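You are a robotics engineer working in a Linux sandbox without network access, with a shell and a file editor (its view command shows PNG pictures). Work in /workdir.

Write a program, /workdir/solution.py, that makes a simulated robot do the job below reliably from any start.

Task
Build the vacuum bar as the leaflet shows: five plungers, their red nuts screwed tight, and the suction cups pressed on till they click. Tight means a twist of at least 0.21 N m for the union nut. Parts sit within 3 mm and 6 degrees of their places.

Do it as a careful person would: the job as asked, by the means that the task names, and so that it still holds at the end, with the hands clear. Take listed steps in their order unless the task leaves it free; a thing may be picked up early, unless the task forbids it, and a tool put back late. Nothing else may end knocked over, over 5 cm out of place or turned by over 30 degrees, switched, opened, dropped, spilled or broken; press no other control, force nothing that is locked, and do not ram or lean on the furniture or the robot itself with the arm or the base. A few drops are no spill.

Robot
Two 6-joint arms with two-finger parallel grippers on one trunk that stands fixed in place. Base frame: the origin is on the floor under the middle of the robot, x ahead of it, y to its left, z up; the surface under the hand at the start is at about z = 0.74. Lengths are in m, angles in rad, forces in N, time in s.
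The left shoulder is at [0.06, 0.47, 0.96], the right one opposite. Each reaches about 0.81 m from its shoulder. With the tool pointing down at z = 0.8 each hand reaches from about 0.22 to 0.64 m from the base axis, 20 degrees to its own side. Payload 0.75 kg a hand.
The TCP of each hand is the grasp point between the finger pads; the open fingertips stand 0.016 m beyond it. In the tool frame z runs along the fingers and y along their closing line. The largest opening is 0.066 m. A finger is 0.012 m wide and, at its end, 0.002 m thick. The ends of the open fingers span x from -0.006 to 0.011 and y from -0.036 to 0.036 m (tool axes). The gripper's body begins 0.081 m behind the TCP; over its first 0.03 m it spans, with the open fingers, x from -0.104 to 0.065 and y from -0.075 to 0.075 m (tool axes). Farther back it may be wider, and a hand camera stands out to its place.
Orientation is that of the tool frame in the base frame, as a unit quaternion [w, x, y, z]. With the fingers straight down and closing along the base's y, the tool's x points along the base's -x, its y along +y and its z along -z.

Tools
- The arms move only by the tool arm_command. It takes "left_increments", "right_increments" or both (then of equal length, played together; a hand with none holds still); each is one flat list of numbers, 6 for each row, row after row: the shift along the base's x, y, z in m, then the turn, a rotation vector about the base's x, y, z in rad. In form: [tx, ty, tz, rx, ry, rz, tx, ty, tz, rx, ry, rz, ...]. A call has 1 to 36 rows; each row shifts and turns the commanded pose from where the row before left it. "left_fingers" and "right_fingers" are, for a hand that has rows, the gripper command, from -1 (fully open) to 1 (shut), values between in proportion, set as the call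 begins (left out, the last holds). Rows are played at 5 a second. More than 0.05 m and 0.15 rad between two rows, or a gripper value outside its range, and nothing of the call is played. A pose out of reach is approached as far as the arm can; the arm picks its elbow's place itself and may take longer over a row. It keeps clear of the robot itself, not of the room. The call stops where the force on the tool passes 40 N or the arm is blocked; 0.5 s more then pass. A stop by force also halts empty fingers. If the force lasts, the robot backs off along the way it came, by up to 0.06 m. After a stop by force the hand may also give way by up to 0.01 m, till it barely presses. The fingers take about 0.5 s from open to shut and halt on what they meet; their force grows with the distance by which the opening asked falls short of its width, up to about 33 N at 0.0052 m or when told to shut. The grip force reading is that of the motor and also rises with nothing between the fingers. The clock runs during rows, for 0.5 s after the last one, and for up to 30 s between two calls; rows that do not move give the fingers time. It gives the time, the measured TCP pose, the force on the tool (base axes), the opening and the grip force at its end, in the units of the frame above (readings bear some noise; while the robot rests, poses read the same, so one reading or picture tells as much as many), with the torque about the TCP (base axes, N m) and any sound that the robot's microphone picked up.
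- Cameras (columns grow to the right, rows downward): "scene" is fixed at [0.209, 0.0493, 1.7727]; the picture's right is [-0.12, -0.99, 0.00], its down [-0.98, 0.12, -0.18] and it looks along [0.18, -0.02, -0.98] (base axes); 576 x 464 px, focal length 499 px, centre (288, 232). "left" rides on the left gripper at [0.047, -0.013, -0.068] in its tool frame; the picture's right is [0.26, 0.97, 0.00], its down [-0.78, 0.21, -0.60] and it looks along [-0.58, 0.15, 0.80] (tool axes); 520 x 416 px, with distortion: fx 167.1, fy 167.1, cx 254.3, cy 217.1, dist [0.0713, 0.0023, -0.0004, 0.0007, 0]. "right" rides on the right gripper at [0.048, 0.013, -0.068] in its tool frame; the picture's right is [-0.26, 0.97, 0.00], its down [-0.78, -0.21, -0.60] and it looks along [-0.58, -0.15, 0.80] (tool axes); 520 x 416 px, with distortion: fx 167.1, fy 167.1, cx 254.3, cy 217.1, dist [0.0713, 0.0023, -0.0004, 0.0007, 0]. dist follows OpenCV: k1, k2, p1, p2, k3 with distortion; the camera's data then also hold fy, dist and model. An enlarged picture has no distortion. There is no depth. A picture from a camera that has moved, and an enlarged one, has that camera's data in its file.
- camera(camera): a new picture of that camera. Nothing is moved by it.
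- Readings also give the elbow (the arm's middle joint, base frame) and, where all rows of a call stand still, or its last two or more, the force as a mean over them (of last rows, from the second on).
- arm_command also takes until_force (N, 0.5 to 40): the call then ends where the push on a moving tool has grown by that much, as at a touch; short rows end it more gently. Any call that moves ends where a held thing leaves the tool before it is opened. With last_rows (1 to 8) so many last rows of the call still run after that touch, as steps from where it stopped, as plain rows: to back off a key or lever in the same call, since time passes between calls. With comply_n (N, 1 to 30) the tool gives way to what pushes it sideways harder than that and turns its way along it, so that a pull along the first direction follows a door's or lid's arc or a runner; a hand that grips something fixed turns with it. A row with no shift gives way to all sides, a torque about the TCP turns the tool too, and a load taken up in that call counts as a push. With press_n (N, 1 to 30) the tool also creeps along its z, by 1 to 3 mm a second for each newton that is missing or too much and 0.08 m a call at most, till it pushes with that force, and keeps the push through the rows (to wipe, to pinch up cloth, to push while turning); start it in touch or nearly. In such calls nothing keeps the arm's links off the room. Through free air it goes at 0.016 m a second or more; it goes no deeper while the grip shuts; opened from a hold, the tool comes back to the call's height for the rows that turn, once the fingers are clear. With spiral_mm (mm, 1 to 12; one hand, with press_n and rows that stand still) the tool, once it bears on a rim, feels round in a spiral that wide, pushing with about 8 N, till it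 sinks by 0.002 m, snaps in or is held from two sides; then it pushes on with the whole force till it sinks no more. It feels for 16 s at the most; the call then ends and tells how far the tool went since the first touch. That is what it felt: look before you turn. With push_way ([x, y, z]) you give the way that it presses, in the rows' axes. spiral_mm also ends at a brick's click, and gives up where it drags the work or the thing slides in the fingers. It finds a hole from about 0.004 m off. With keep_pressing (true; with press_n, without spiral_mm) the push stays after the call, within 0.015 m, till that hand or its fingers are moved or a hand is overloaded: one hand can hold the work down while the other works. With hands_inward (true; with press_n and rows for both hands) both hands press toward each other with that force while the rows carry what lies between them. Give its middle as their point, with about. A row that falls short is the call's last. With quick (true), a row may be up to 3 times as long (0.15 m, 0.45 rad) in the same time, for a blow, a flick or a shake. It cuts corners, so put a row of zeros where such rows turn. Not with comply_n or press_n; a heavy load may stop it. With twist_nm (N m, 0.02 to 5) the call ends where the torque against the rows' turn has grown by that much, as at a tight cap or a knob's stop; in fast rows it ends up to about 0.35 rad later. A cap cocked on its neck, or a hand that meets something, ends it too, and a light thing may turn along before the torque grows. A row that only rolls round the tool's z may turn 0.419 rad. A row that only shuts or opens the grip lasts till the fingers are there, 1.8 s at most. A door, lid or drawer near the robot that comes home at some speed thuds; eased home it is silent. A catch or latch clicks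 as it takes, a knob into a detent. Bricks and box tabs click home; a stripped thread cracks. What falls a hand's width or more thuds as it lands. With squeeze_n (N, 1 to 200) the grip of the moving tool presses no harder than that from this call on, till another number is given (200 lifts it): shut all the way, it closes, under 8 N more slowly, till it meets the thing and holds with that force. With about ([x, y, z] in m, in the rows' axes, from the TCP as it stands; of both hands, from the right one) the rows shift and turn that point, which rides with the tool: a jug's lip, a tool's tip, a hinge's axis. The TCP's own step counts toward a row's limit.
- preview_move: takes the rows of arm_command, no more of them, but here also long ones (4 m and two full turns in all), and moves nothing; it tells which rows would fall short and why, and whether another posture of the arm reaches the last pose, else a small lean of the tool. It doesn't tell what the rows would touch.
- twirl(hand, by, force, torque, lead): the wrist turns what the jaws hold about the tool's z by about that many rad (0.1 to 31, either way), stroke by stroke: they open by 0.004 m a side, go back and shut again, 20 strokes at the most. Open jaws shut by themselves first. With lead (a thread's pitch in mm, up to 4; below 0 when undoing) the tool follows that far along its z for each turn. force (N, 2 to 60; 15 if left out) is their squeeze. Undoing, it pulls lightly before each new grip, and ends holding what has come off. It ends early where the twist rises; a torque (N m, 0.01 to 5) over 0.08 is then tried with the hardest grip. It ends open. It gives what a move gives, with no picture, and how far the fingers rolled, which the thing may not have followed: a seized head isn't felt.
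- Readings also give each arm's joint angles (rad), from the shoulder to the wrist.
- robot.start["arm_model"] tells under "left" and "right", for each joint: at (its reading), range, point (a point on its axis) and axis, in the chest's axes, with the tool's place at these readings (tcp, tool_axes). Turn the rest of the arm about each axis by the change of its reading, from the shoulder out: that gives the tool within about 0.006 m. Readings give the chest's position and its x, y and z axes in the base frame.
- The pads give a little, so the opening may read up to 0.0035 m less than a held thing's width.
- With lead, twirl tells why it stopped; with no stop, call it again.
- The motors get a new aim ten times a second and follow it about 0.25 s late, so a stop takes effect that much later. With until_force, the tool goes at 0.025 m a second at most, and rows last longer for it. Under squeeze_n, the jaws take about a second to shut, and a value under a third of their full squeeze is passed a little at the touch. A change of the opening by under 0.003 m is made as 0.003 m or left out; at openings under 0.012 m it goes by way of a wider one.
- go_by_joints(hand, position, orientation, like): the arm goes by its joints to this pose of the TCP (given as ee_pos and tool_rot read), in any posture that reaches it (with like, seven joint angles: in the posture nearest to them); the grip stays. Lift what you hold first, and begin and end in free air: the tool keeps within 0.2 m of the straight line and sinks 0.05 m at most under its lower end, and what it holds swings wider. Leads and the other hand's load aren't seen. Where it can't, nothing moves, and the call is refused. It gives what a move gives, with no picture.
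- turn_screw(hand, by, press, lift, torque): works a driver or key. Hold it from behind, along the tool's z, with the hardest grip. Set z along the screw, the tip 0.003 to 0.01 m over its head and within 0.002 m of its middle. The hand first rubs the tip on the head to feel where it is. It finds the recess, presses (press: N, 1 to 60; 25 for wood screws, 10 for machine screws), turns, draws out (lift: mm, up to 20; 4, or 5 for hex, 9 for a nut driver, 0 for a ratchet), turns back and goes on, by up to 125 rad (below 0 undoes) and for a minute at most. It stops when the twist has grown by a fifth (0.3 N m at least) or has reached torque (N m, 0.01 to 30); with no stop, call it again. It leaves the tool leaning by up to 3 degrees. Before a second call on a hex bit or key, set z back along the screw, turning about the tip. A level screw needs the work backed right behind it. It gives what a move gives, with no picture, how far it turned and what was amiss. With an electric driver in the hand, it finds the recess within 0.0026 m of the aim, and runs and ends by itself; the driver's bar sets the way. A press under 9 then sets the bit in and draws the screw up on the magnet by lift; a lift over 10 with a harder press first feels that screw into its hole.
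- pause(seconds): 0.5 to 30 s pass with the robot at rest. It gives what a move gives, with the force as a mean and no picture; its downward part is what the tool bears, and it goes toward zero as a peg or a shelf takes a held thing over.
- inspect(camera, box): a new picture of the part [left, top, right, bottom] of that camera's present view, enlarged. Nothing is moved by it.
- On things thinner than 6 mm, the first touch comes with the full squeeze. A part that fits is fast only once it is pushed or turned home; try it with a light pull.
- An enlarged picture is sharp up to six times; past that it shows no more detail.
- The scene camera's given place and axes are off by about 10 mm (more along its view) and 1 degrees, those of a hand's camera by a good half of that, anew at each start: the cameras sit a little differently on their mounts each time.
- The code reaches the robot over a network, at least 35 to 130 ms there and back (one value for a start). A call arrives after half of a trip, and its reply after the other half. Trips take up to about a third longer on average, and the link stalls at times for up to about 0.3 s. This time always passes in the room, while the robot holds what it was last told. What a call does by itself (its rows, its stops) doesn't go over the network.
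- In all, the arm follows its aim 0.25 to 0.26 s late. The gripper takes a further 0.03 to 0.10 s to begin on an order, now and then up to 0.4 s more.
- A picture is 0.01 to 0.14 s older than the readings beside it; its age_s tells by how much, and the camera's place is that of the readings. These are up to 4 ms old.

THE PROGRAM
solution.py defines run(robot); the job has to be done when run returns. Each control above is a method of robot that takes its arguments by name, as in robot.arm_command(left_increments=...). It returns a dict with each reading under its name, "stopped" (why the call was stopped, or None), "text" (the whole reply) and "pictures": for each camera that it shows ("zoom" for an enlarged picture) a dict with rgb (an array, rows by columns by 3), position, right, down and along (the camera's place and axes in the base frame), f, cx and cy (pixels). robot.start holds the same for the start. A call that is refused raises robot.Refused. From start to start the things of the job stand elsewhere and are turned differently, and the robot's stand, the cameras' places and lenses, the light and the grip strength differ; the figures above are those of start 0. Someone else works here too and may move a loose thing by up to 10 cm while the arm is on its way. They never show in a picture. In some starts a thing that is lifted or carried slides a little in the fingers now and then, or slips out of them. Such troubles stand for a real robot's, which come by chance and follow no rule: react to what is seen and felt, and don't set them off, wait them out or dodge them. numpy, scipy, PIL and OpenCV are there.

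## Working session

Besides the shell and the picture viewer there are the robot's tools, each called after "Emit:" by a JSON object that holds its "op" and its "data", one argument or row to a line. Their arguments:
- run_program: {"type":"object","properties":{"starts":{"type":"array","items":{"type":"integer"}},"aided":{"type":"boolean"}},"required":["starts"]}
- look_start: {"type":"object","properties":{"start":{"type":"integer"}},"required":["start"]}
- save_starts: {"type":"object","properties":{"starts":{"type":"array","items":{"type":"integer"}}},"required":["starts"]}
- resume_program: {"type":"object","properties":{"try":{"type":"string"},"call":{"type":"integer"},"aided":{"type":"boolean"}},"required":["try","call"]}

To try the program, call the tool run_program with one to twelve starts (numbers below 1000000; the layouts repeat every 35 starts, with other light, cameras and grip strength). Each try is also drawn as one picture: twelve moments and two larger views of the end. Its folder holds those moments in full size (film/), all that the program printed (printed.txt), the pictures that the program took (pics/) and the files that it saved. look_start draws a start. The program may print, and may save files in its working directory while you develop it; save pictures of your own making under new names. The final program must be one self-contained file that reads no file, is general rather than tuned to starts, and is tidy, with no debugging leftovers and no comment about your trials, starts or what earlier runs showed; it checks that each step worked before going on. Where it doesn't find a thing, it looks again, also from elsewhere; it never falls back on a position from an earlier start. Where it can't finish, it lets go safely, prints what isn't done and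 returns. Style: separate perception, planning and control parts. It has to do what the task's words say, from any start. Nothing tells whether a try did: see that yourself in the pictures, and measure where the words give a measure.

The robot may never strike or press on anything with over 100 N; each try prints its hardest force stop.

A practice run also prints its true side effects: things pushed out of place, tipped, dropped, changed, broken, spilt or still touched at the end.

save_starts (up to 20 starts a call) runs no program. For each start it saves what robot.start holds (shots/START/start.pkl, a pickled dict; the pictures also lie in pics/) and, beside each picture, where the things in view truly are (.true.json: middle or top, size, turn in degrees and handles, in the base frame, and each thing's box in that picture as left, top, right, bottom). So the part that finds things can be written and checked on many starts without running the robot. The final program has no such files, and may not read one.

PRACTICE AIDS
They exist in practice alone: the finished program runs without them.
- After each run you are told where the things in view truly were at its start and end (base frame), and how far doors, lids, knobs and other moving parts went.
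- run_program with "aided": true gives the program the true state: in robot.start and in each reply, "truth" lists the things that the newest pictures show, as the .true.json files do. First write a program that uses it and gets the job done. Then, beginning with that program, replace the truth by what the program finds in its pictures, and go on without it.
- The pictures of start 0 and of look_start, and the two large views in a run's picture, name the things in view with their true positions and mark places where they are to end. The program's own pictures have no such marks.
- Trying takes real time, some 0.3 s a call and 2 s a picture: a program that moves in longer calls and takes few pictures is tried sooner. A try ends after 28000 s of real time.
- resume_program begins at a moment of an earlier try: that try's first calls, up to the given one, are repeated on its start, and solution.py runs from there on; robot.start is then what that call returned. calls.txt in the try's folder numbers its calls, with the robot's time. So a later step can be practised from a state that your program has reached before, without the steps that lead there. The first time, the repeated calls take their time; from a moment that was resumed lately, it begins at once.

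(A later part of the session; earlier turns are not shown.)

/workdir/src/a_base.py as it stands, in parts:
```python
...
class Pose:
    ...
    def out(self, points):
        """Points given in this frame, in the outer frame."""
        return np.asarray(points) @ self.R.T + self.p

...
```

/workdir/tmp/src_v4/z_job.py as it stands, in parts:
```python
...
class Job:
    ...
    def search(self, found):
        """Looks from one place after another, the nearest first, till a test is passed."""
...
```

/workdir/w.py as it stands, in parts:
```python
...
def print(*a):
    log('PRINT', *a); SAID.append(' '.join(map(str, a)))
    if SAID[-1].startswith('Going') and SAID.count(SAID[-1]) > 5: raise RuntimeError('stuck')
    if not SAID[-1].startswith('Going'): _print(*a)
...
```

```bash
cd /workdir && cat > tmp/t10.py <<'EOF'
import re,sys,numpy as np
for run in sys.argv[1:]:
    L=open(f'runs/{run}/out.txt').read().split('\n')
    for k,l in enumerate(L):
        if 'sight_held' in l: lean=re.search(r'axis \[(\S+)',l)[1]
        if re.search(r'[lr]\.press_cup\(',l):
            es=[re.search(r' e \[(.*?)\]',L[k-1])]; j=k+2
            while 'press_cup ->' not in L[j] and j<k+14: es.append(re.search(r' e \[(.*?)\]',L[j])); j+=1
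            print(run[-1],l.split()[1][0],lean,re.search(r'az (\S+)',L[k+1])[1],' '.join('%.0f,%.0f,%.0f'%tuple(float(x) for x in e[1].split()) for e in es if e),L[j].split()[-1])
EOF
./py tmp/t10.py $(cd runs; ls -d 017_start*)
```

```text
0 r 14.5 140 2,-0,4 2,0,5 2,0,4 -0,0,-0 True
0 r 0.1 -170 3,3,3 2,2,4 2,2,3 2,2,3 2,2,3 2,2,-0 True
0 r 36.6 125 1,1,4 2,1,5 1,1,3 -0,1,-1 True
0 l 9.8 55 1,0,4 0,0,4 1,0,4 1,0,0 True
0 l 24.0 45 2,1,4 2,-0,4 2,0,4 -0,0,0 True
1 r 4.6 150 1,-0,4 1,-0,4 1,-0,-0 True
1 r -0.2 130 0,1,4 0,-0,4 0,-0,0 True
1 r 26.3 145 -0,-0,4 -0,-0,4 -1,-1,4 -0,-1,3 -2,-1,-1 True
1 r 19.6 125 4,0,3 5,-0,4 5,-0,4 5,0,4 3,0,3 1,0,-0 True
1 l 46.8 55 1,-0,4 1,-0,4 -0,-0,-0 True
3 r 34.9 135 2,0,4 1,1,4 -0,-0,4 -2,0,-1 True
3 l 46.5 50 1,0,4 1,-0,6 -0,-0,4 -2,-0,-1 True
3 l 10.6 55 1,-0,4 1,-1,5 0,-0,1 True
3 l 27.0 65 2,-1,4 2,-1,4 1,-1,4 1,-0,2 0,-0,-0 True
3 l 31.7 70 2,0,3 3,-0,4 2,-0,4 -1,-0,-0 True
5 r 3.8 135 2,1,3 1,0,4 2,0,4 1,0,0 True
5 r 50.9 90 1,-1,4 1,-1,5 1,-1,4 1,-1,4 1,-1,0 True
5 l -6.5 65 1,-1,4 0,-0,1 True
6 r 9.6 145 2,-1,3 1,-0,4 0,-0,1 -0,-0,-0 True
6 l -0.6 65 2,-0,4 1,-0,1 1,-0,-1 True
6 l -0.1 50 1,1,3 2,1,3 1,1,-1 True
6 r 52.5 -130 -1,5,4 -1,7,3 -1,7,2 -1,9,0 -2,10,-2 -2,10,-3 -2,11,-3 -2,8,-17 -3,9,-18 0,0,1 False
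6 r 52.5 -130 -1,0,0 -1,-1,-9 0,-1,-7 -0,-1,-7 1,-2,-9 1,-2,-9 1,-1,-9 2,-1,-10 2,-1,-9 -0,0,1 False
6 r 52.5 -130 -1,-0,-0 -1,-1,-7 -0,-1,-8 -0,-1,-8 -0,-2,-8 0,-1,-9 1,-2,-9 1,-2,-9 2,-2,-10 0,0,0 False
6 r 52.5 -130 -0,-0,2 -1,-1,-7 -1,-2,-7 -2,-2,-8 -0,-2,-8 -0,-3,-9 0,-3,-9 1,-2,-9 2,-2,-9 1,0,1 False
6 r 52.5 -130 -0,-0,1 -2,0,-9 -0,0,-8 -1,0,-9 -0,0,-9 0,0,-9 0,0,-9 1,0,-9 2,0,-10 0,0,0 False
6 r 52.5 -130 -1,0,0 -0,-1,-8 -0,-1,-8 -0,-1,-9 -0,-2,-9 0,-1,-9 0,-1,-9 1,-1,-9 2,-1,-9 1,0,0 False
6 l 9.6 30 2,-0,4 1,-0,4 2,-0,4 1,0,-0 True
9 r 25.2 130 1,-1,4 1,-0,3 -0,-1,3 -2,-1,-2 True
9 r 50.6 130 0,1,4 1,-0,7 0,0,5 -2,-0,0 True
9 r 51.2 126 0,0,4 1,-0,6 0,1,4 -1,2,-0 True
9 l 24.0 40 1,-1,4 1,0,3 2,-0,4 0,-0,-0 True
9 l 4.7 50 1,-0,3 1,-1,3 1,-0,-0 True
```

```bash
cd /workdir && wc -l src/*.py && cat build.sh
```

```text
   148 src/a_base.py
    70 src/b_view.py
   136 src/c_shapes.py
    31 src/d_dims.py
   201 src/e_fit.py
   111 src/f_detect.py
    80 src/g_arm.py
   243 src/h_world.py
   238 src/i_eye.py
   307 src/k_plan.py
   162 src/m_control.py
   331 src/p_skills.py
   132 src/z_job.py
  2190 total
#!/bin/sh
# build.sh -> final program;  build.sh exp.py -> program + harness + experiment
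cd /workdir
if [ -n "$1" ]; then cat src/[a-z]_*.py harness.py "$@" > solution.py; else cat src/[a-z]_*.py > solution.py; fi
python3 -m py_compile solution.py && wc -l solution.py
```

```bash
cd /workdir && cat src/a_base.py src/b_view.py src/c_shapes.py src/d_dims.py
```

```text
"""Builds the vacuum bar: five plungers, five union nuts, five suction cups.

Parts of this file: geometry, perception, estimation, planning, control, job.
Lengths are in metres and angles in radians unless a name says otherwise.
"""
import copy
import functools
import itertools

import cv2
import numpy as np
from scipy.optimize import linear_sum_assignment
from scipy.spatial.transform import Rotation

MM = 0.001
DEG = np.pi / 180
X, Y, UP = np.eye(3)
HANDS = ("left", "right")
TABLE_Z = 0.74
MAX_GAP = 66 * MM


class Mishap(Exception):
    """A step didn't go as planned; the job can look again and go on."""


class Unfinished(Exception):
    """The job can't be finished."""


# ======================================================================
# Geometry
# ======================================================================

def unit(v):
    v = np.asarray(v, float)
    return v / np.maximum(np.linalg.norm(v, axis=-1, keepdims=True), 1e-12)


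def length(v):
    return float(np.linalg.norm(v))


def cross(a, b):
    return np.array([a[1] * b[2] - a[2] * b[1], a[2] * b[0] - a[0] * b[2], a[0] * b[1] - a[1] * b[0]])


def rot(vector):
    """Rotation matrix of a rotation vector."""
    return cv2.Rodrigues(np.asarray(vector, float))[0]


def rotvec(matrix):
    return Rotation.from_matrix(matrix).as_rotvec()


def rot_between(a, b):
    """The smallest rotation that takes direction a to direction b."""
    axis = cross(a, b)
    return rot(unit(axis) * np.arctan2(length(axis), np.dot(a, b)))


def angle_between(a, b):
    return float(np.arctan2(length(cross(a, b)), np.dot(a, b)))


def wrap(angle):
    return (angle + np.pi) % (2 * np.pi) - np.pi


def heading(azimuth):
    return np.array([np.cos(azimuth), np.sin(azimuth), 0.0])


def circle(count):
    return np.array([heading(turn) for turn in np.arange(count) * 2 * np.pi / count])


def azimuth_of(v):
    return float(np.arctan2(v[1], v[0]))


def across(axis):
    """Two unit vectors at right angles to the axis and to each other."""
    first = unit(cross(axis, np.eye(3)[np.argmin(np.abs(axis))]))
    return first, cross(axis, first)


def axes_of(first, second):
    """Right-handed axes: one along first, one as near to second as can be."""
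    third = unit(cross(first, second))
    return np.c_[first, cross(third, first), third]


def about_y(angle):
    c, s, zero = np.cos(angle), np.sin(angle), 0 * angle
    return np.moveaxis(np.array([[c, zero, s], [zero, zero + 1, zero], [-s, zero, c]]), (0, 1), (-2, -1))


def about_z(angle):
    c, s, zero = np.cos(angle), np.sin(angle), 0 * angle
    return np.moveaxis(np.array([[c, -s, zero], [s, c, zero], [zero, zero, zero + 1]]), (0, 1), (-2, -1))


def disc(radius):
    """A round structuring element; the radius is in cells."""
    return cv2.getStructuringElement(cv2.MORPH_ELLIPSE, (2 * int(round(radius)) + 1,) * 2)


class Pose:
    """A rigid placement: position p and axes R (as columns)."""

    def __init__(self, p, R):
        self.p, self.R = np.asarray(p, float), np.asarray(R, float)

    def __matmul__(self, other):
        return Pose(self.p + self.R @ other.p, self.R @ other.R)

    def inverse(self):
        return Pose(-self.R.T @ self.p, self.R.T)

    def out(self, points):
        """Points given in this frame, in the outer frame."""
        return np.asarray(points) @ self.R.T + self.p

    def into(self, points):
        """Points given in the outer frame, in this frame."""
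        return (np.asarray(points) - self.p) @ self.R

    def shifted(self, step):
        return Pose(self.p + step, self.R)

    def turned(self, vector, about):
        turn = rot(vector)
        return Pose(about + turn @ (self.p - about), turn @ self.R)

    def nudged(self, change):
        """Shifted by change[:3] and turned by change[3:], both in its own axes."""
        return self @ Pose(change[:3], rot(change[3:]))

    def step_to(self, other):
        return np.r_[other.p - self.p, rotvec(other.R @ self.R.T)]

    def toward(self, other, share):
        step = self.step_to(other) * share
        return Pose(self.p + step[:3], rot(step[3:]) @ self.R)


# ======================================================================
# Perception: pictures and edges
# ======================================================================

class View:
    """One picture with its camera. Pixel coordinates are array indices."""

    def __init__(self, picture, gains=1.0):
        self.rgb, self.gains = np.asarray(picture["rgb"], np.uint8), gains
        self.size = np.array(self.rgb.shape[1::-1])
        self.f = float(picture["f"])
        self.centre = np.array([picture["cx"], picture["cy"]], float) - 0.5
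        self.dist = np.asarray(picture.get("dist", np.zeros(5)), float)
        axes = np.array([picture["right"], picture["down"], picture["along"]]).T
        self.read_pose = Pose(picture["position"], Rotation.from_matrix(axes).as_matrix())
        self.smooth = cv2.GaussianBlur(self.rgb.astype(np.float32), (0, 0), 0.9)
        self.tone = 2 * np.sqrt(100 * (self.smooth + 8))  # evens out edges in light and shade

    def colours(self):
        return Colours(self.smooth * self.gains)

    def project(self, points):
        """Pixels of points that are given in the camera's frame."""
        points = np.asarray(points, float)
        xy = points[..., :2] / np.maximum(points[..., 2:], 1e-4)
        if self.dist.any():
            k1, k2, p1, p2 = self.dist[:4]
            x, y = xy[..., :1], xy[..., 1:]
            r2 = np.minimum(x * x + y * y, 9.0)
            skew = [2 * p1 * x * y + p2 * (r2 + 2 * x * x), p1 * (r2 + 2 * y * y) + 2 * p2 * x * y]
            xy = xy * (1 + k1 * r2 + k2 * r2 * r2) + np.concatenate(skew, -1)
        return xy * self.f + self.centre

    def ray(self, pixels):
        """Unit rays through pixels, in the camera's frame."""
        xy = (np.asarray(pixels, float) - self.centre) / self.f
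        if self.dist.any():
            xy = cv2.undistortPoints(xy.reshape(-1, 1, 2), np.eye(3), self.dist).reshape(xy.shape)
        return unit(np.concatenate([xy, np.ones_like(xy[..., :1])], -1))

    def contains(self, pixels, margin=2):
        return np.all((pixels >= margin) & (pixels <= self.size - 1 - margin), axis=-1)

    @staticmethod
    def sample(image, pixels):
        grid = np.asarray(pixels, np.float32)
        grid = grid.reshape(len(grid), -1, 2)
        values = cv2.remap(image, grid, None, cv2.INTER_LINEAR, borderMode=cv2.BORDER_REPLICATE)
        return values.reshape(np.shape(pixels)[:-1] + image.shape[2:])

    def edges(self, pixels, normals, reach, rising=False):
        """Offset along each normal to the nearest clear edge, and that edge's strength."""
        steps = np.arange(-reach - 1.0, reach + 1.01, 0.5)
        colours = self.sample(self.tone, pixels[:, None] + steps[:, None] * normals[:, None])
        change = colours[:, 2:] - colours[:, :-2]
        slope = np.maximum(change.sum(-1), 0) / 3 ** 0.5 if rising else np.linalg.norm(change, axis=-1)
        before, here, after = slope[:, :-2], slope[:, 1:-1], slope[:, 2:]
        peaks = (here >= before) & (here > after)
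        merit = peaks * np.sqrt(here) * np.exp(-(steps[2:-2] / reach) ** 2)
        best = np.arange(len(pixels)), merit.argmax(1)
        bend = np.minimum(before[best] - 2 * here[best] + after[best], -1e-6)
        offset = steps[2:-2][best[1]] + 0.25 * np.clip((before[best] - after[best]) / bend, -1, 1)
        return offset, here[best] * peaks[best]


def robust_weights(residuals, scale):
    return 1 / (1 + (residuals / scale) ** 2) ** 2


# ======================================================================
# Perception: the round parts and their outlines
# ======================================================================

class Shape:
    """A body of revolution, given as (radius, height) corners in millimetres.

    Rims are the circles (radius, height) that show as edges; flanks are the
    stretches (radius, height, radius, height) that show against the background;
    its paint is a colour's name with a circle (radius, height) inside the stretch that has it.
    """
    CELL = 0.1 * MM

    def __init__(self, name, corners, rims, flanks, mark, paint=(None, 0, 0), lying=None, waist=(0, 0), home=0, slack=0.35):
        self.name = name
        self.rims = np.array(rims, float) * MM
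        self.flanks = np.array(flanks, float) * MM
        self.mark = mark * MM  # height of the point that a picture tells best
        self.colour, self.spot_radius, self.spot = paint[0], paint[1] * MM, paint[2] * MM
        self.lying = lying  # on its side: the axis's angle from upright (degrees), the level of its foot
        self.grip_height, self.grip_width = np.multiply(waist, MM)  # where the fingers take it
        self.home = home * MM  # level of its foot above the bar, once it is fitted
        self.slack = slack * MM  # how far its true edges stray from the round ones
        corners = np.array(corners, float) * MM
        self.radius, self.height = corners.max(0)
        solid = np.zeros((int(self.height / self.CELL) + 21, int(self.radius / self.CELL) + 21), np.uint8)
        cv2.fillPoly(solid, [np.round(corners / self.CELL + [0, 10]).astype(np.int32)], 1)
        self.solid = cv2.erode(solid, np.ones((7, 7), np.uint8)).astype(bool)

    @functools.lru_cache(maxsize=64)
    def carrying(self, layers):
        """This shape with some (shape, level) layers on it, as one that shows the edges of those."""
        top, level = layers[-1]
        whole = copy.copy(top)
        whole.name, whole.mark, whole.spot = f"fitted {top.name}", level + top.mark, level + top.spot
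        whole.rims = np.vstack([shape.rims + [0, level] for shape, level in layers])
        whole.flanks = np.vstack([shape.flanks + [0, level, 0, level] for shape, level in layers])
        whole.radius, whole.height = whole.rims.max(0)
        whole.slack = max(shape.slack for shape, _ in layers)
        whole.solid = np.zeros((int(whole.height / self.CELL) + 40, int(whole.radius / self.CELL) + 40), bool)
        for shape, level in ((self, 0), *layers):
            rows, columns = shape.solid.shape
            whole.solid[int(level / self.CELL):][:rows, :columns] |= shape.solid
        return whole

    def on_side(self, azimuth):
        """The axis, and the level of the foot above the table, when it lies toward an azimuth."""
        tilt, level = self.lying
        return np.sin(tilt * DEG) * heading(azimuth) + np.cos(tilt * DEG) * UP, level * MM

    def blocks(self, points, eye):
        """Which points the body hides from the eye (all in the body's frame)."""
        reach = np.arange(0.4, 60, 0.5)[:, None] * MM
        along = points[:, None] + reach * unit(eye - points)[:, None]
        row = np.clip(np.round(along[..., 2] / self.CELL + 10), 0, self.solid.shape[0] - 1).astype(int)
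        column = np.minimum(np.hypot(along[..., 0], along[..., 1]) / self.CELL, self.solid.shape[1] - 1).astype(int)
        return self.solid[row, column].any(1)

    def outline(self, eye, spacing):
        """Points and tangents of the edges that the eye sees, in the body's frame."""
        points, tangents = [], []
        for radius, height in self.rims:
            turn = np.linspace(0, 2 * np.pi, int(2 * np.pi * radius / spacing) + 4, endpoint=False)
            points.append(np.c_[radius * np.cos(turn), radius * np.sin(turn), np.full(len(turn), height)])
            tangents.append(np.c_[-np.sin(turn), np.cos(turn), 0 * turn])
        for r0, z0, r1, z1 in self.flanks:
            grazing = (r0 + (r1 - r0) / (z1 - z0) * (eye[2] - z0)) / max(np.hypot(eye[0], eye[1]), 1e-6)
            if abs(grazing) >= 1:
                continue
            count = int((z1 - z0) * np.hypot(eye[0], eye[1]) / length(eye) / spacing) + 1
            share = (np.arange(count)[:, None] + 0.5) / count
            for side in (-1, 1):
                outward = heading(np.arctan2(eye[1], eye[0]) + side * np.arccos(grazing))
                low, high = r0 * outward + z0 * UP, r1 * outward + z1 * UP
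                points.append(low + share * (high - low))
                tangents.append(np.tile(unit(high - low), (count, 1)))
        points, tangents = np.vstack(points), np.vstack(tangents)
        seen = ~self.blocks(points, eye)
        return points[seen], tangents[seen]


class Body:
    """A shape at a place: the middle of its foot and the direction of its axis.

    A soft body may be pressed flat: `squash` points along the pressure and is the share that it has lost.
    """

    def __init__(self, shape, foot, axis=UP, squash=(0, 0, 0)):
        self.shape, self.foot, self.axis = shape, np.asarray(foot, float), unit(axis)
        self.squash = np.asarray(squash, float)

    def moved(self, mark, axis):
        return Body(self.shape, mark - self.shape.mark * unit(axis), axis, self.squash)

    def squashed(self, squash):
        return Body(self.shape, self.foot, self.axis, squash)

    def point(self, height):
        return self.foot + height * self.axis

    @property
    def mark(self):
        return self.point(self.shape.mark)

    @property
    def upright(self):
        return self.axis[2] > 0.9

    @property
    def lying(self):
        return abs(self.axis[2]) < 0.7

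    @property
    def frame(self):
        return Pose(self.foot, np.c_[np.transpose(across(self.axis)), self.axis])

    def seen_from(self, pose):
        return self.placed_by(pose.inverse())

    def placed_by(self, pose):
        return Body(self.shape, pose.out(self.foot), pose.R @ self.axis, pose.R @ self.squash)

    @property
    def paint(self):
        """Some points that show its colour from all sides."""
        return self.frame.out(self.shape.spot_radius * circle(12) + self.shape.spot * UP)

    def hides(self, points):
        """Which points it hides from an eye at the origin."""
        frame = self.frame
        eye, local = frame.into(np.zeros(3)), frame.into(points)
        rays = unit(eye - local)
        skip = np.maximum(np.sum((self.shape.height / 2 * UP - local) * rays, 1) - 30 * MM, 0)
        return self.shape.blocks(local + skip[:, None] * rays, eye)


PLUNGER = Shape(
    "plunger",
    corners=[(0, 0), (5, 0), (5.95, 0.7), (5.95, 15.8), (9, 16.3), (9, 17.8), (8.3, 18.7), (5.45, 18.7), (5.45, 37.5),
             (6, 37.5), (6, 48.7), (5.2, 49.8), (3.85, 49.8), (3.85, 56.9), (3, 57.8), (0, 57.8)],
    rims=[(5.95, 0.7), (9, 16.3), (9, 17.8), (8.3, 18.7), (6, 37.5), (6, 48.7), (3.85, 49.8), (3.85, 56.9), (3, 57.8)],
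    flanks=[(5.95, 0.7, 5.95, 15.8), (6, 37.5, 6, 48.7), (3.85, 49.8, 3.85, 56.9)],
    mark=42, paint=("brass", 2, 54), lying=(95.6, 10.6), waist=(43, 12), home=1.9)
NUT = Shape(
    "nut",
    corners=[(10, 0), (14.8, 0), (14.8, 13.7), (6.35, 13.7), (6.35, 9.7), (10, 9.7)],
    rims=[(14.8, 0), (14.8, 13.7), (6.35, 13.7)],
    flanks=[(14.8, 0, 14.8, 13.7)],
    mark=12, paint=("red", 11, 7), lying=(90, 14.7), waist=(7, 29.4), home=12, slack=0.7)
CUP = Shape(
    "cup",
    corners=[(0, 0), (8.9, 0), (8.9, 10.6), (12.85, 12.6), (9.4, 15.1), (12.85, 17.6), (9.1, 19.8), (14.95, 24.7),
             (14.3, 24.8), (3.7, 22.2), (0, 22.2)],
    rims=[(8.9, 0), (12.85, 12.6), (12.85, 17.6), (14.95, 24.7), (3.7, 22.2)],
    flanks=[(8.9, 0, 8.9, 10.6), (9.1, 19.8, 14.95, 24.7)],
    mark=20, paint=("blue", 9, 15), lying=(78, 9.5), waist=(14, 30), home=51.5)
SOCKET = Shape(
    "socket",
    corners=[(6.35, 0), (9.6, 0), (9.6, 9.3), (9.8, 9.3), (9.6, 18), (6.35, 18)],
    rims=[(9.6, 0), (9.8, 9.3), (9.6, 18), (6.35, 18)],
    flanks=[(9.6, 0, 9.6, 9.3), (9.8, 9.3, 9.8, 17)], mark=16)
ORDER = (PLUNGER, NUT, CUP)  # as they go on a socket

BAR_TOP = 48 * MM  # above the table
SOCKET_PITCH = 70 * MM
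```

```bash
cd /workdir && cat src/e_fit.py src/f_detect.py src/g_arm.py
```

```text
class Outline:
    """The edges of a body (given in the camera's frame) as they fall in a view."""

    def __init__(self, view, body, hidden=None):
        frame = body.frame
        self.pixel_size = length(body.mark) / view.f
        points, tangents = body.shape.outline(frame.into(np.zeros(3)), max(1.5 * self.pixel_size, 0.7 * MM))
        axes = (np.eye(3) - np.outer(body.squash, unit(body.squash))) @ frame.R
        points = frame.p + points @ axes.T
        pixels = view.project(points)
        along = unit(view.project(points + 1e-4 * tangents @ axes.T) - pixels)
        both = np.vstack([points, body.paint])
        shown = view.contains(view.project(both)) & (both[:, 2] > 0.01)
        if hidden is not None:
            shown &= ~hidden(both)
        keep, painted = np.split(shown, [len(points)])
        self.share = keep.mean()
        self.points, self.pixels = points[keep], pixels[keep]
        self.normals = np.c_[along[:, 1], -along[:, 0]][keep]
        self.paint = view.project(body.paint)[painted]
        self.mask = getattr(view.colours, body.shape.colour) if body.shape.colour and painted.mean() > 0.4 else None

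    def colour_response(self, shifts):
        """From 0 to 1, how far the body has its own colour at each of some shifts."""
        if self.mask is None:
            return np.full(len(shifts), 0.7)
        return np.minimum(View.sample(np.float32(self.mask), self.paint + shifts[:, None]).mean(1) / 0.5, 1)


class Fit:
    """A body fitted in the camera's frame, with the share of its outline that found an edge."""

    def __init__(self, view, body, score, share, information):
        self.body, self.score, self.share = body, score, share
        x, y, z = body.mark
        self.sighting = np.array([x / z, y / z, np.log(z)])
        sideways = np.hypot(0.25 / view.f, 0.15 * MM / z) / max(score * share / 0.5, 0.3)
        inverse = body.mark / (body.mark @ body.mark)
        depth = np.sqrt(inverse @ np.linalg.inv(information[:3, :3] + np.eye(3)) @ inverse)
        self.spread = np.array([sideways, sideways, np.hypot(0.006, 3 * depth)])


def edge_response(view, pixels, normals, shifts, blur):
    """Mean strength of well-directed edges under an outline, for each of some shifts."""
    low = np.maximum(pixels.min(0) + shifts.min(0) - 4, 0).astype(int)
    high = np.minimum(pixels.max(0) + shifts.max(0) + 5, view.size).astype(int)
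    patch = cv2.GaussianBlur(view.tone[low[1]:high[1], low[0]:high[0]], (0, 0), blur)
    gx, gy = (cv2.Sobel(patch, cv2.CV_32F, *order) * (1 + blur) / 8 for order in ((1, 0), (0, 1)))
    xx, yy, xy = (gx * gx).sum(-1), (gy * gy).sum(-1), (gx * gy).sum(-1)
    field = np.dstack([xx - yy, 2 * xy]) / (xx + yy + 12.0 ** 2)[..., None]
    doubled = np.c_[normals[:, 0] ** 2 - normals[:, 1] ** 2, 2 * normals[:, 0] * normals[:, 1]]
    values = view.sample(field, pixels[None] + shifts[:, None] - low)
    return np.einsum("spk,pk->s", values, doubled) / len(pixels)


def search_body(view, body, reach, hidden=None):
    """Moves a body across the line of sight to where its outline best meets edges.

    Returns how well it does so, and the body.
    """
    outline = Outline(view, body, hidden)
    if len(outline.points) < 12:
        return -np.inf, body
    stride = max(1.0, 0.45 * MM / outline.pixel_size)
    count = min(int(reach / outline.pixel_size / stride) + 1, 36)
    shifts = np.mgrid[-count:count + 1, -count:count + 1].reshape(2, -1).T * stride
    shifts = shifts[np.hypot(*shifts.T) <= count * stride]
    thin = slice(None, None, len(outline.points) // 120 + 1)
    response = edge_response(view, outline.pixels[thin], outline.normals[thin], shifts, 0.6 * stride)
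    response += 0.3 * outline.colour_response(shifts)
    ray = view.ray(view.project(body.mark) + shifts[response.argmax()])
    return response.max(), body.moved(ray * body.mark[2] / ray[2], body.axis)


def fit_body(view, body, depth_spread, lean_spread=0.0, hidden=None):
    """Draws a body's outline onto the edges of a view. None if too little of it shows."""
    shape, mark, axis = body.shape, body.mark, body.axis
    sight = unit(mark)
    prior = np.zeros((6, 6))
    prior[:3, :3] = np.outer(sight, sight) / depth_spread ** 2 + np.eye(3) / 0.02 ** 2
    prior[3:, 3:] = np.eye(3) / max(lean_spread, 1e-5) ** 2
    for reach in np.r_[np.geomspace(0.9 * MM, shape.slack, 5), shape.slack]:
        outline = Outline(view, body.moved(mark, axis), hidden)
        if len(outline.points) < 12:
            return None
        reach = max(reach / outline.pixel_size, 1.5)
        offset, strength = view.edges(outline.pixels, outline.normals, reach)
        pull = np.stack([np.sum((view.project(outline.points + 1e-5 * way) - outline.pixels) * outline.normals, 1)
                         for way in np.eye(3)], 1) / 1e-5
        slopes = np.c_[pull, np.cross(outline.points - mark, pull)]
        trust = strength ** 2 / (strength ** 2 + 5.0 ** 2)
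        gone = np.r_[mark - body.mark, rotvec(rot_between(body.axis, axis))]
        step = np.zeros(6)
        for scale in (1.5, 0.8, 0.6):
            weights = trust * robust_weights(offset - slopes @ step, scale * reach) / (0.8 * reach) ** 2
            information = slopes.T * weights @ slopes
            step = np.linalg.solve(information + prior, slopes.T @ (weights * offset) - prior @ gone)
        mark, axis = mark + step[:3], rot(step[3:]) @ axis
    score = np.mean(trust * robust_weights(offset - slopes @ step, 0.7 * reach))
    score *= (1 + outline.colour_response(np.zeros((1, 2)))[0]) / 2
    return Fit(view, body.moved(mark, axis), float(score), outline.share, information)


def locate(view, guesses, reach, depth_spread, lean_spread=0.0, hidden=None):
    """The best fit that grows from any of some guesses, or None."""
    steps = min(round(depth_spread / length(guesses[0].mark) / 0.03), 5)
    guesses = [guess.moved(guess.mark * (1 + 0.03 * step), guess.axis)
               for guess in guesses for step in range(-steps, steps + 1)]
    found = sorted((search_body(view, guess, reach, hidden) for guess in guesses), key=lambda pair: -pair[0])
    fits = [fit_body(view, body, depth_spread, lean_spread, hidden) for _, body in found[:3]]
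    return max((fit for fit in fits if fit), key=lambda fit: fit.score, default=None)


def finger_corners(gap, side, back=35):
    """Corners of a finger's last stretch (back millimetres long) in the tool's frame."""
    corners = [(x, side * (y + gap / 2 / MM), 16 - depth)
               for depth in (0, back)
               for x in (-1.86 - 0.345 * depth, 8.01 + 0.204 * depth)
               for y in (0.03 + 0.092 * depth, 1.59 + 0.432 * depth)]
    return np.array(corners) * MM


def finger_shadow(mount, gap):
    """A test for the points (camera's frame) that lie behind the fingers."""
    hulls = []
    for side in (-1, 1):
        corners = mount.into(finger_corners(gap, side, back=55))
        flat = corners[:, :2] / corners[:, 2:]
        hulls.append(flat[cv2.convexHull(flat.astype(np.float32), returnPoints=False).ravel()])

    def hidden(points):
        flat = points[:, :2] / np.maximum(points[:, 2:], 1e-4)
        result = np.zeros(len(points), bool)
        for hull in hulls:
            along = unit(np.roll(hull, -1, 0) - hull)
            outside = (flat[:, None] - hull) * np.c_[along[:, 1], -along[:, 0]]
            result |= outside.sum(-1).max(1) < 0.006
        return result

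    return hidden


def bar_shadow(frame):
    """A test for the points that lie behind the bar, whose frame is given in the camera's."""
    eye, corners = frame.into(np.zeros(3)), np.array([[[-183, -20, 8]], [[183, 20, BAR_TOP / MM - 1.5]]]) * MM

    def hidden(points):
        local = frame.into(points)
        enter, leave = np.sort((corners - local) / (eye - local + 1e-12), axis=0)
        return np.maximum(enter.max(1), 0) < np.minimum(leave.min(1), 1)

    return hidden


def finger_outline(mount, gap):
    """Points and tangents along the outline of both fingertips, in the tool's frame."""
    points, tangents = [], []
    for side in (-1, 1):
        corners = finger_corners(gap, side)
        seen = mount.into(corners)
        hull = cv2.convexHull((seen[:, :2] / seen[:, 2:]).astype(np.float32), returnPoints=False).ravel()
        for first, second in zip(hull, np.roll(hull, -1)):
            if min(first, second) < 4:
                edge = corners[second] - corners[first]
                count = int(np.sqrt(length(edge) / MM) * 2.2)
                points += [corners[first] + edge * (k + 0.7) / (count + 0.4) for k in range(count)]
                tangents += [unit(edge)] * count
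    return np.array(points), np.array(tangents)


def fit_mount(shots, nominal, change):
    """The camera's true place on the hand, from (view, opening) pairs that show the fingers.

    Returns a score, the change from the nominal mount and its information matrix.
    """
    prior = np.diag(1 / np.r_[[7 * MM] * 3, [0.5 * DEG] * 3] ** 2)
    widest = min(view.f for view, _ in shots)
    for reach in (0.16, 0.12, 0.08, 0.05, 0.03, 0.02, 0.012, 0.008, 0.005, 0.005, 0.005):
        information, pull, scores = np.zeros((6, 6)), np.zeros(6), []
        mount = nominal.nudged(change)
        for view, gap in shots:
            if reach > 0.04 and view.f > widest:
                continue
            points, tangents = finger_outline(mount, gap)
            pixels = view.project(mount.into(points))
            along = unit(view.project(mount.into(points + 1e-4 * tangents)) - pixels)
            normals = np.c_[along[:, 1], -along[:, 0]]
            span = max(reach * view.f, 1.5)
            offset, strength = view.edges(pixels, normals, span, rising=True)
            dark = view.sample(view.smooth, pixels + (offset[:, None] - 2.5) * normals).max(-1) < 95
            inside = view.contains(pixels, 3)
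            weights = inside * dark * (strength > 6) * robust_weights(offset, 0.8 * span)
            slopes = np.stack([np.sum((view.project(nominal.nudged(change + 1e-5 * way).into(points)) - pixels)
                                      * normals, 1) for way in np.eye(6)], 1) / 1e-5
            information += slopes.T * weights @ slopes / (0.3 * span) ** 2
            pull += slopes.T @ (weights * offset) / (0.3 * span) ** 2
            scores.append(weights.sum() / max(inside.sum(), 1))
        change = change + np.linalg.solve(information + prior, pull - prior @ change)
    return min(scores), change, information


# ======================================================================
# Perception: finding things by their colours
# ======================================================================

TABLE_COLOUR = np.array([112.0, 137.0, 117.0])
BAR_TABS = np.array([[along, side, 8] for along in (-151, 151) for side in (-33, 33)]) * MM


def white_balance(view):
    """Gains that give the table, as this camera sees it, its usual colour."""
    r, g, b = np.moveaxis(view.smooth, -1, 0)
    greenish = (g > 1.04 * r) & (g > 1.02 * b) & (g * g > 1.25 * r * b) & (g > 50)
    return TABLE_COLOUR / np.median(view.smooth[greenish], 0) if greenish.mean() > 0.02 else np.ones(3)


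class Colours:
    """Masks of the colours that matter in a picture."""

    def __init__(self, rgb):
        r, g, b = np.moveaxis(rgb + 4, -1, 0).astype(np.float32)
        self.red = (r > 1.8 * g) & (r > 1.8 * b) & (g < 1.4 * b) & (r > 40)
        self.blue = (b > 2.1 * r) & (b > 1.35 * g) & (b > 50)
        self.orange = (r > 1.4 * g) & (g > 1.7 * b) & (r > 60)
        self.table = (g > 1.11 * r) & (g < 1.5 * r) & (g > 1.06 * b) & (g < 1.35 * b) & (g > 50)
        self.grey = (np.max([r, g, b], 0) < 1.17 * np.min([r, g, b], 0)) & (g > 70) & ~self.table
        self.yellow = (np.minimum(r, g) - b) / (g + 20)
        self.brass = (r < 1.42 * g) & (r > 0.93 * g) & (self.yellow > 0.13)

    def brass_specks(self, width):
        """Patches of brass that are narrower than `width` pixels."""
        by_orange = cv2.dilate(cv2.erode(np.uint8(self.orange), np.ones((3, 3))), np.ones((9, 9))) > 0
        speck = cv2.morphologyEx(self.yellow, cv2.MORPH_TOPHAT, disc(int(width) // 2))
        return self.brass & ~by_orange & (speck > 0.13)


def on_level(camera, rays, z):
    """Where rays of a camera meet a level plane; those that miss it end far away."""
    rays = rays @ camera.R.T
    return camera.p + rays * (camera.p[2] - z) / np.maximum(-rays[..., 2:], 1e-3)


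def spots(view, camera, mask, z, narrowest, widest):
    """The middles of the blobs that, taken to be at height z, have a fitting width."""
    found = []
    for contour in cv2.findContours(mask.astype(np.uint8), cv2.RETR_LIST, cv2.CHAIN_APPROX_NONE)[0]:
        if cv2.contourArea(contour, oriented=True) > 0:
            continue
        corners = contour + np.array([[-0.5, 0], [0.5, 0], [0, -0.5], [0, 0.5]])
        rays = view.ray(cv2.convexHull(corners.reshape(-1, 2).astype(np.float32))[:, 0])
        facing = axes_of(unit(rays.mean(0)), X)
        flat = rays @ facing
        middle, sides, _ = cv2.minAreaRect((flat[:, 1:] / flat[:, :1]).astype(np.float32))
        point = on_level(camera, facing @ np.r_[1, middle], z)
        distance = length(point - camera.p)
        if narrowest < max(sides) * distance < widest and distance < 0.6:
            found.append(point)
    return found


def share_in(view, camera, mask, points):
    """The share of some points (on the last axis but one) that fall on a mask."""
    seen = camera.into(points)
    pixels = view.project(seen)
    columns, rows = np.moveaxis(np.clip(np.round(pixels), 0, view.size - 1).astype(int), -1, 0)
    return np.mean(mask[rows, columns] & view.contains(pixels, 0) & (seen[..., 2] > 0.01), -1)


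def find_leads(view, camera, table_z):
    """Where there seem to be parts on the table: (shape, a point in it)."""
    colours, ring = view.colours, circle(16) * 32 * MM
    brass = colours.brass_specks(view.f * 18 * MM / (camera.p[2] - table_z))
    leads = []
    for shape, mask, widths in ((NUT, colours.red, (20, 62)), (CUP, colours.blue, (20, 68)), (PLUNGER, brass, (4, 16))):
        for point in spots(view, camera, mask, table_z + shape.spot, *np.multiply(widths, MM)):
            if share_in(view, camera, colours.table, point * [1, 1, 0] + table_z * UP + ring) > 0.2:
                leads.append((shape, point))
    return leads


def find_bar(view, camera, levels):
    """Finds the bar roughly, by its orange feet and grey top, on a table at any of some levels.

    Returns (x, y, yaw, level), or None if it doesn't show.
    """
    colours = view.colours
    tabs = (BAR_TABS[:, None] + np.array([[0, 0, 0], [9, 0, 0], [-9, 0, 0], [0, 7, 0], [0, -7, 0]]) * MM)
    top = np.array([[x, y, BAR_TOP / MM] for x in range(-170, 171, 17) for y in (-14, 14)]) * MM
    yaws = np.arange(0, 360, 1.0) * DEG
    turns = np.array([about_z(yaw) for yaw in yaws])
    best = 0.8, None
    oranges = [spot for level in levels for spot in spots(view, camera, colours.orange, level + 8 * MM, 0.015, 0.045)]
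    for spot, tab in itertools.product(oranges, BAR_TABS[:2]):
        middles = spot - turns @ tab
        feet, band = (np.einsum("nij,pj->npi", turns, points.reshape(-1, 3)) + middles[:, None]
                      for points in (tabs, top))
        score = (share_in(view, camera, colours.orange, feet) + share_in(view, camera, colours.grey, band)
                 - 3 * share_in(view, camera, colours.table, band))
        score = np.convolve(np.r_[score[-1], score, score[0]], [0.25, 0.5, 0.25], "valid")
        if score.max() > best[0]:
            x, y, level = middles[score.argmax()]
            best = score.max(), np.array([x, y, yaws[score.argmax()] % np.pi, level])
    return best[1]


def resting(shape, camera, point, table_z, poses):
    """The bodies, one for each (axis, level) pose, whose coloured spot a camera would see at a point."""
    ray = unit(camera.into(point))
    return [Body(shape, on_level(camera, ray, table_z + level + shape.spot * axis[2]) - shape.spot * axis, axis)
            for axis, level in poses]


# ======================================================================
# Estimation: the arms and the world
# ======================================================================

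class Arm:
    """The kinematics of one arm. The left arm's angles are mirrored, so both share the formulas."""
    JOINTS = [0, 1, 3, 4, 5, 6]
    STIFFNESS = np.array([60, 300, 230, 105, 40, 10])  # N m / rad
    USUAL = np.array([-0.6, 0.2, 1.5, 0, 1.2, 0])  # the middle of the postures that it works in

    def __init__(self, start, name):
        model = start["arm_model"][name]
        _, shoulder, elbow, _, wrist, _ = np.array(model["point"])[self.JOINTS]
        self.shoulder = shoulder + start["chest position"]
        self.upper, self.fore = length(elbow - shoulder), length(wrist - elbow)
        self.hand = length(model["tcp"] - wrist)
        self.bend = np.arctan2(np.dot(cross(UP, elbow - shoulder), model["axis"][1]),
                               elbow[2] - shoulder[2]) - model["at"][1]
        self.side = 1 if name == "left" else -1
        self.mirror = np.array([-self.side, 1, 1, -self.side, 1, -self.side])
        self.limits = np.array(model["range"])[self.JOINTS]
        self.reach = self.upper + self.fore - 14 * MM  # of the wrist, with the elbow still bent
        tool = Pose(np.add(model["tcp"], start["chest position"]),
                    Rotation.from_matrix(np.transpose(model["tool_axes"])).as_matrix())
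        self.wide_view = View(start["pictures"][name])
        self.mount = tool.inverse() @ self.wide_view.read_pose

    def chain(self, angles):
        """The tool's pose, and a point on each joint's axis with that axis."""
        swing = about_z(angles[0])
        elbow = self.shoulder + self.upper * swing @ about_y(angles[1] + self.bend)[:, 2]
        forearm = swing @ about_y(angles[1] + angles[2]) @ about_z(angles[3])
        wrist = elbow + self.fore * forearm[:, 2]
        tool = forearm @ about_y(angles[4]) @ about_z(angles[5])
        points = np.array([self.shoulder, self.shoulder, elbow, wrist, wrist, wrist])
        axes = np.array([UP, swing[:, 1], swing[:, 1], forearm[:, 2], forearm[:, 1], tool[:, 2]])
        return Pose(wrist + self.hand * tool[:, 2], tool), points, axes

    def pose(self, angles):
        return self.chain(angles)[0]

    def stretch(self, pose):
        """From the shoulder to the wrist."""
        return pose.p - self.hand * pose.R[..., 2] - self.shoulder

    def angles(self, pose):
        """Joint angles for a pose or an array of poses; for one out of reach, those of the stretched arm."""
        x, y, z = np.moveaxis(self.stretch(pose), -1, 0)
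        span = np.clip(np.sqrt(x * x + y * y + z * z), 0.05, self.upper + self.fore - 1e-4)
        at_shoulder = np.arccos((span ** 2 + self.upper ** 2 - self.fore ** 2) / (2 * span * self.upper))
        at_wrist = np.arccos((span ** 2 + self.fore ** 2 - self.upper ** 2) / (2 * span * self.fore))
        swing, slope = np.arctan2(y, x), np.arctan2(np.hypot(x, y), z)
        lift = slope - at_shoulder - self.bend
        hand = np.swapaxes(about_z(swing) @ about_y(slope + at_wrist), -1, -2) @ pose.R
        return np.stack([swing, lift, slope + at_wrist - lift, np.arctan2(hand[..., 1, 2], hand[..., 0, 2]),
                         np.arccos(np.clip(hand[..., 2, 2], -1, 1)), np.arctan2(hand[..., 2, 1], -hand[..., 2, 0])], -1)

    def within_reach(self, pose, spare=8 * MM):
        """The pose, drawn level toward the shoulder if the arm has too little length to spare for it."""
        stretch = self.stretch(pose)
        excess = length(stretch[:2]) - np.sqrt((self.upper + self.fore - spare) ** 2 - stretch[2] ** 2)
        return pose.shifted(-unit(stretch * [1, 1, 0]) * max(excess, 0))

    def strain(self, angles, force):
        """How far the aim of each joint has to lie beyond its angle for the tool to push with a force."""
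        tool, points, axes = self.chain(angles)
        return np.cross(axes, tool.p - points) @ force / self.STIFFNESS

    def load(self, angles):
        """Roughly the torque with which the arm's weight bears on each joint."""
        tool, points, axes = self.chain(angles)
        centres = np.array([points[1:3].mean(0), points[2:4].mean(0), points[3], tool.out([-0.015, 0, -0.11])])
        weights = np.array([8, 6, 3, 7]) * (np.arange(6)[:, None] <= [1, 2, 3, 5])
        return np.einsum("jm,jmk,jk->j", weights, np.cross(UP, centres - points[:, None]), axes)

    def influences(self, angles):
        """What the error of each joint's reading grows with: a constant, the load and the angle."""
        return np.array([np.ones(6), self.load(angles), angles - self.USUAL])
```

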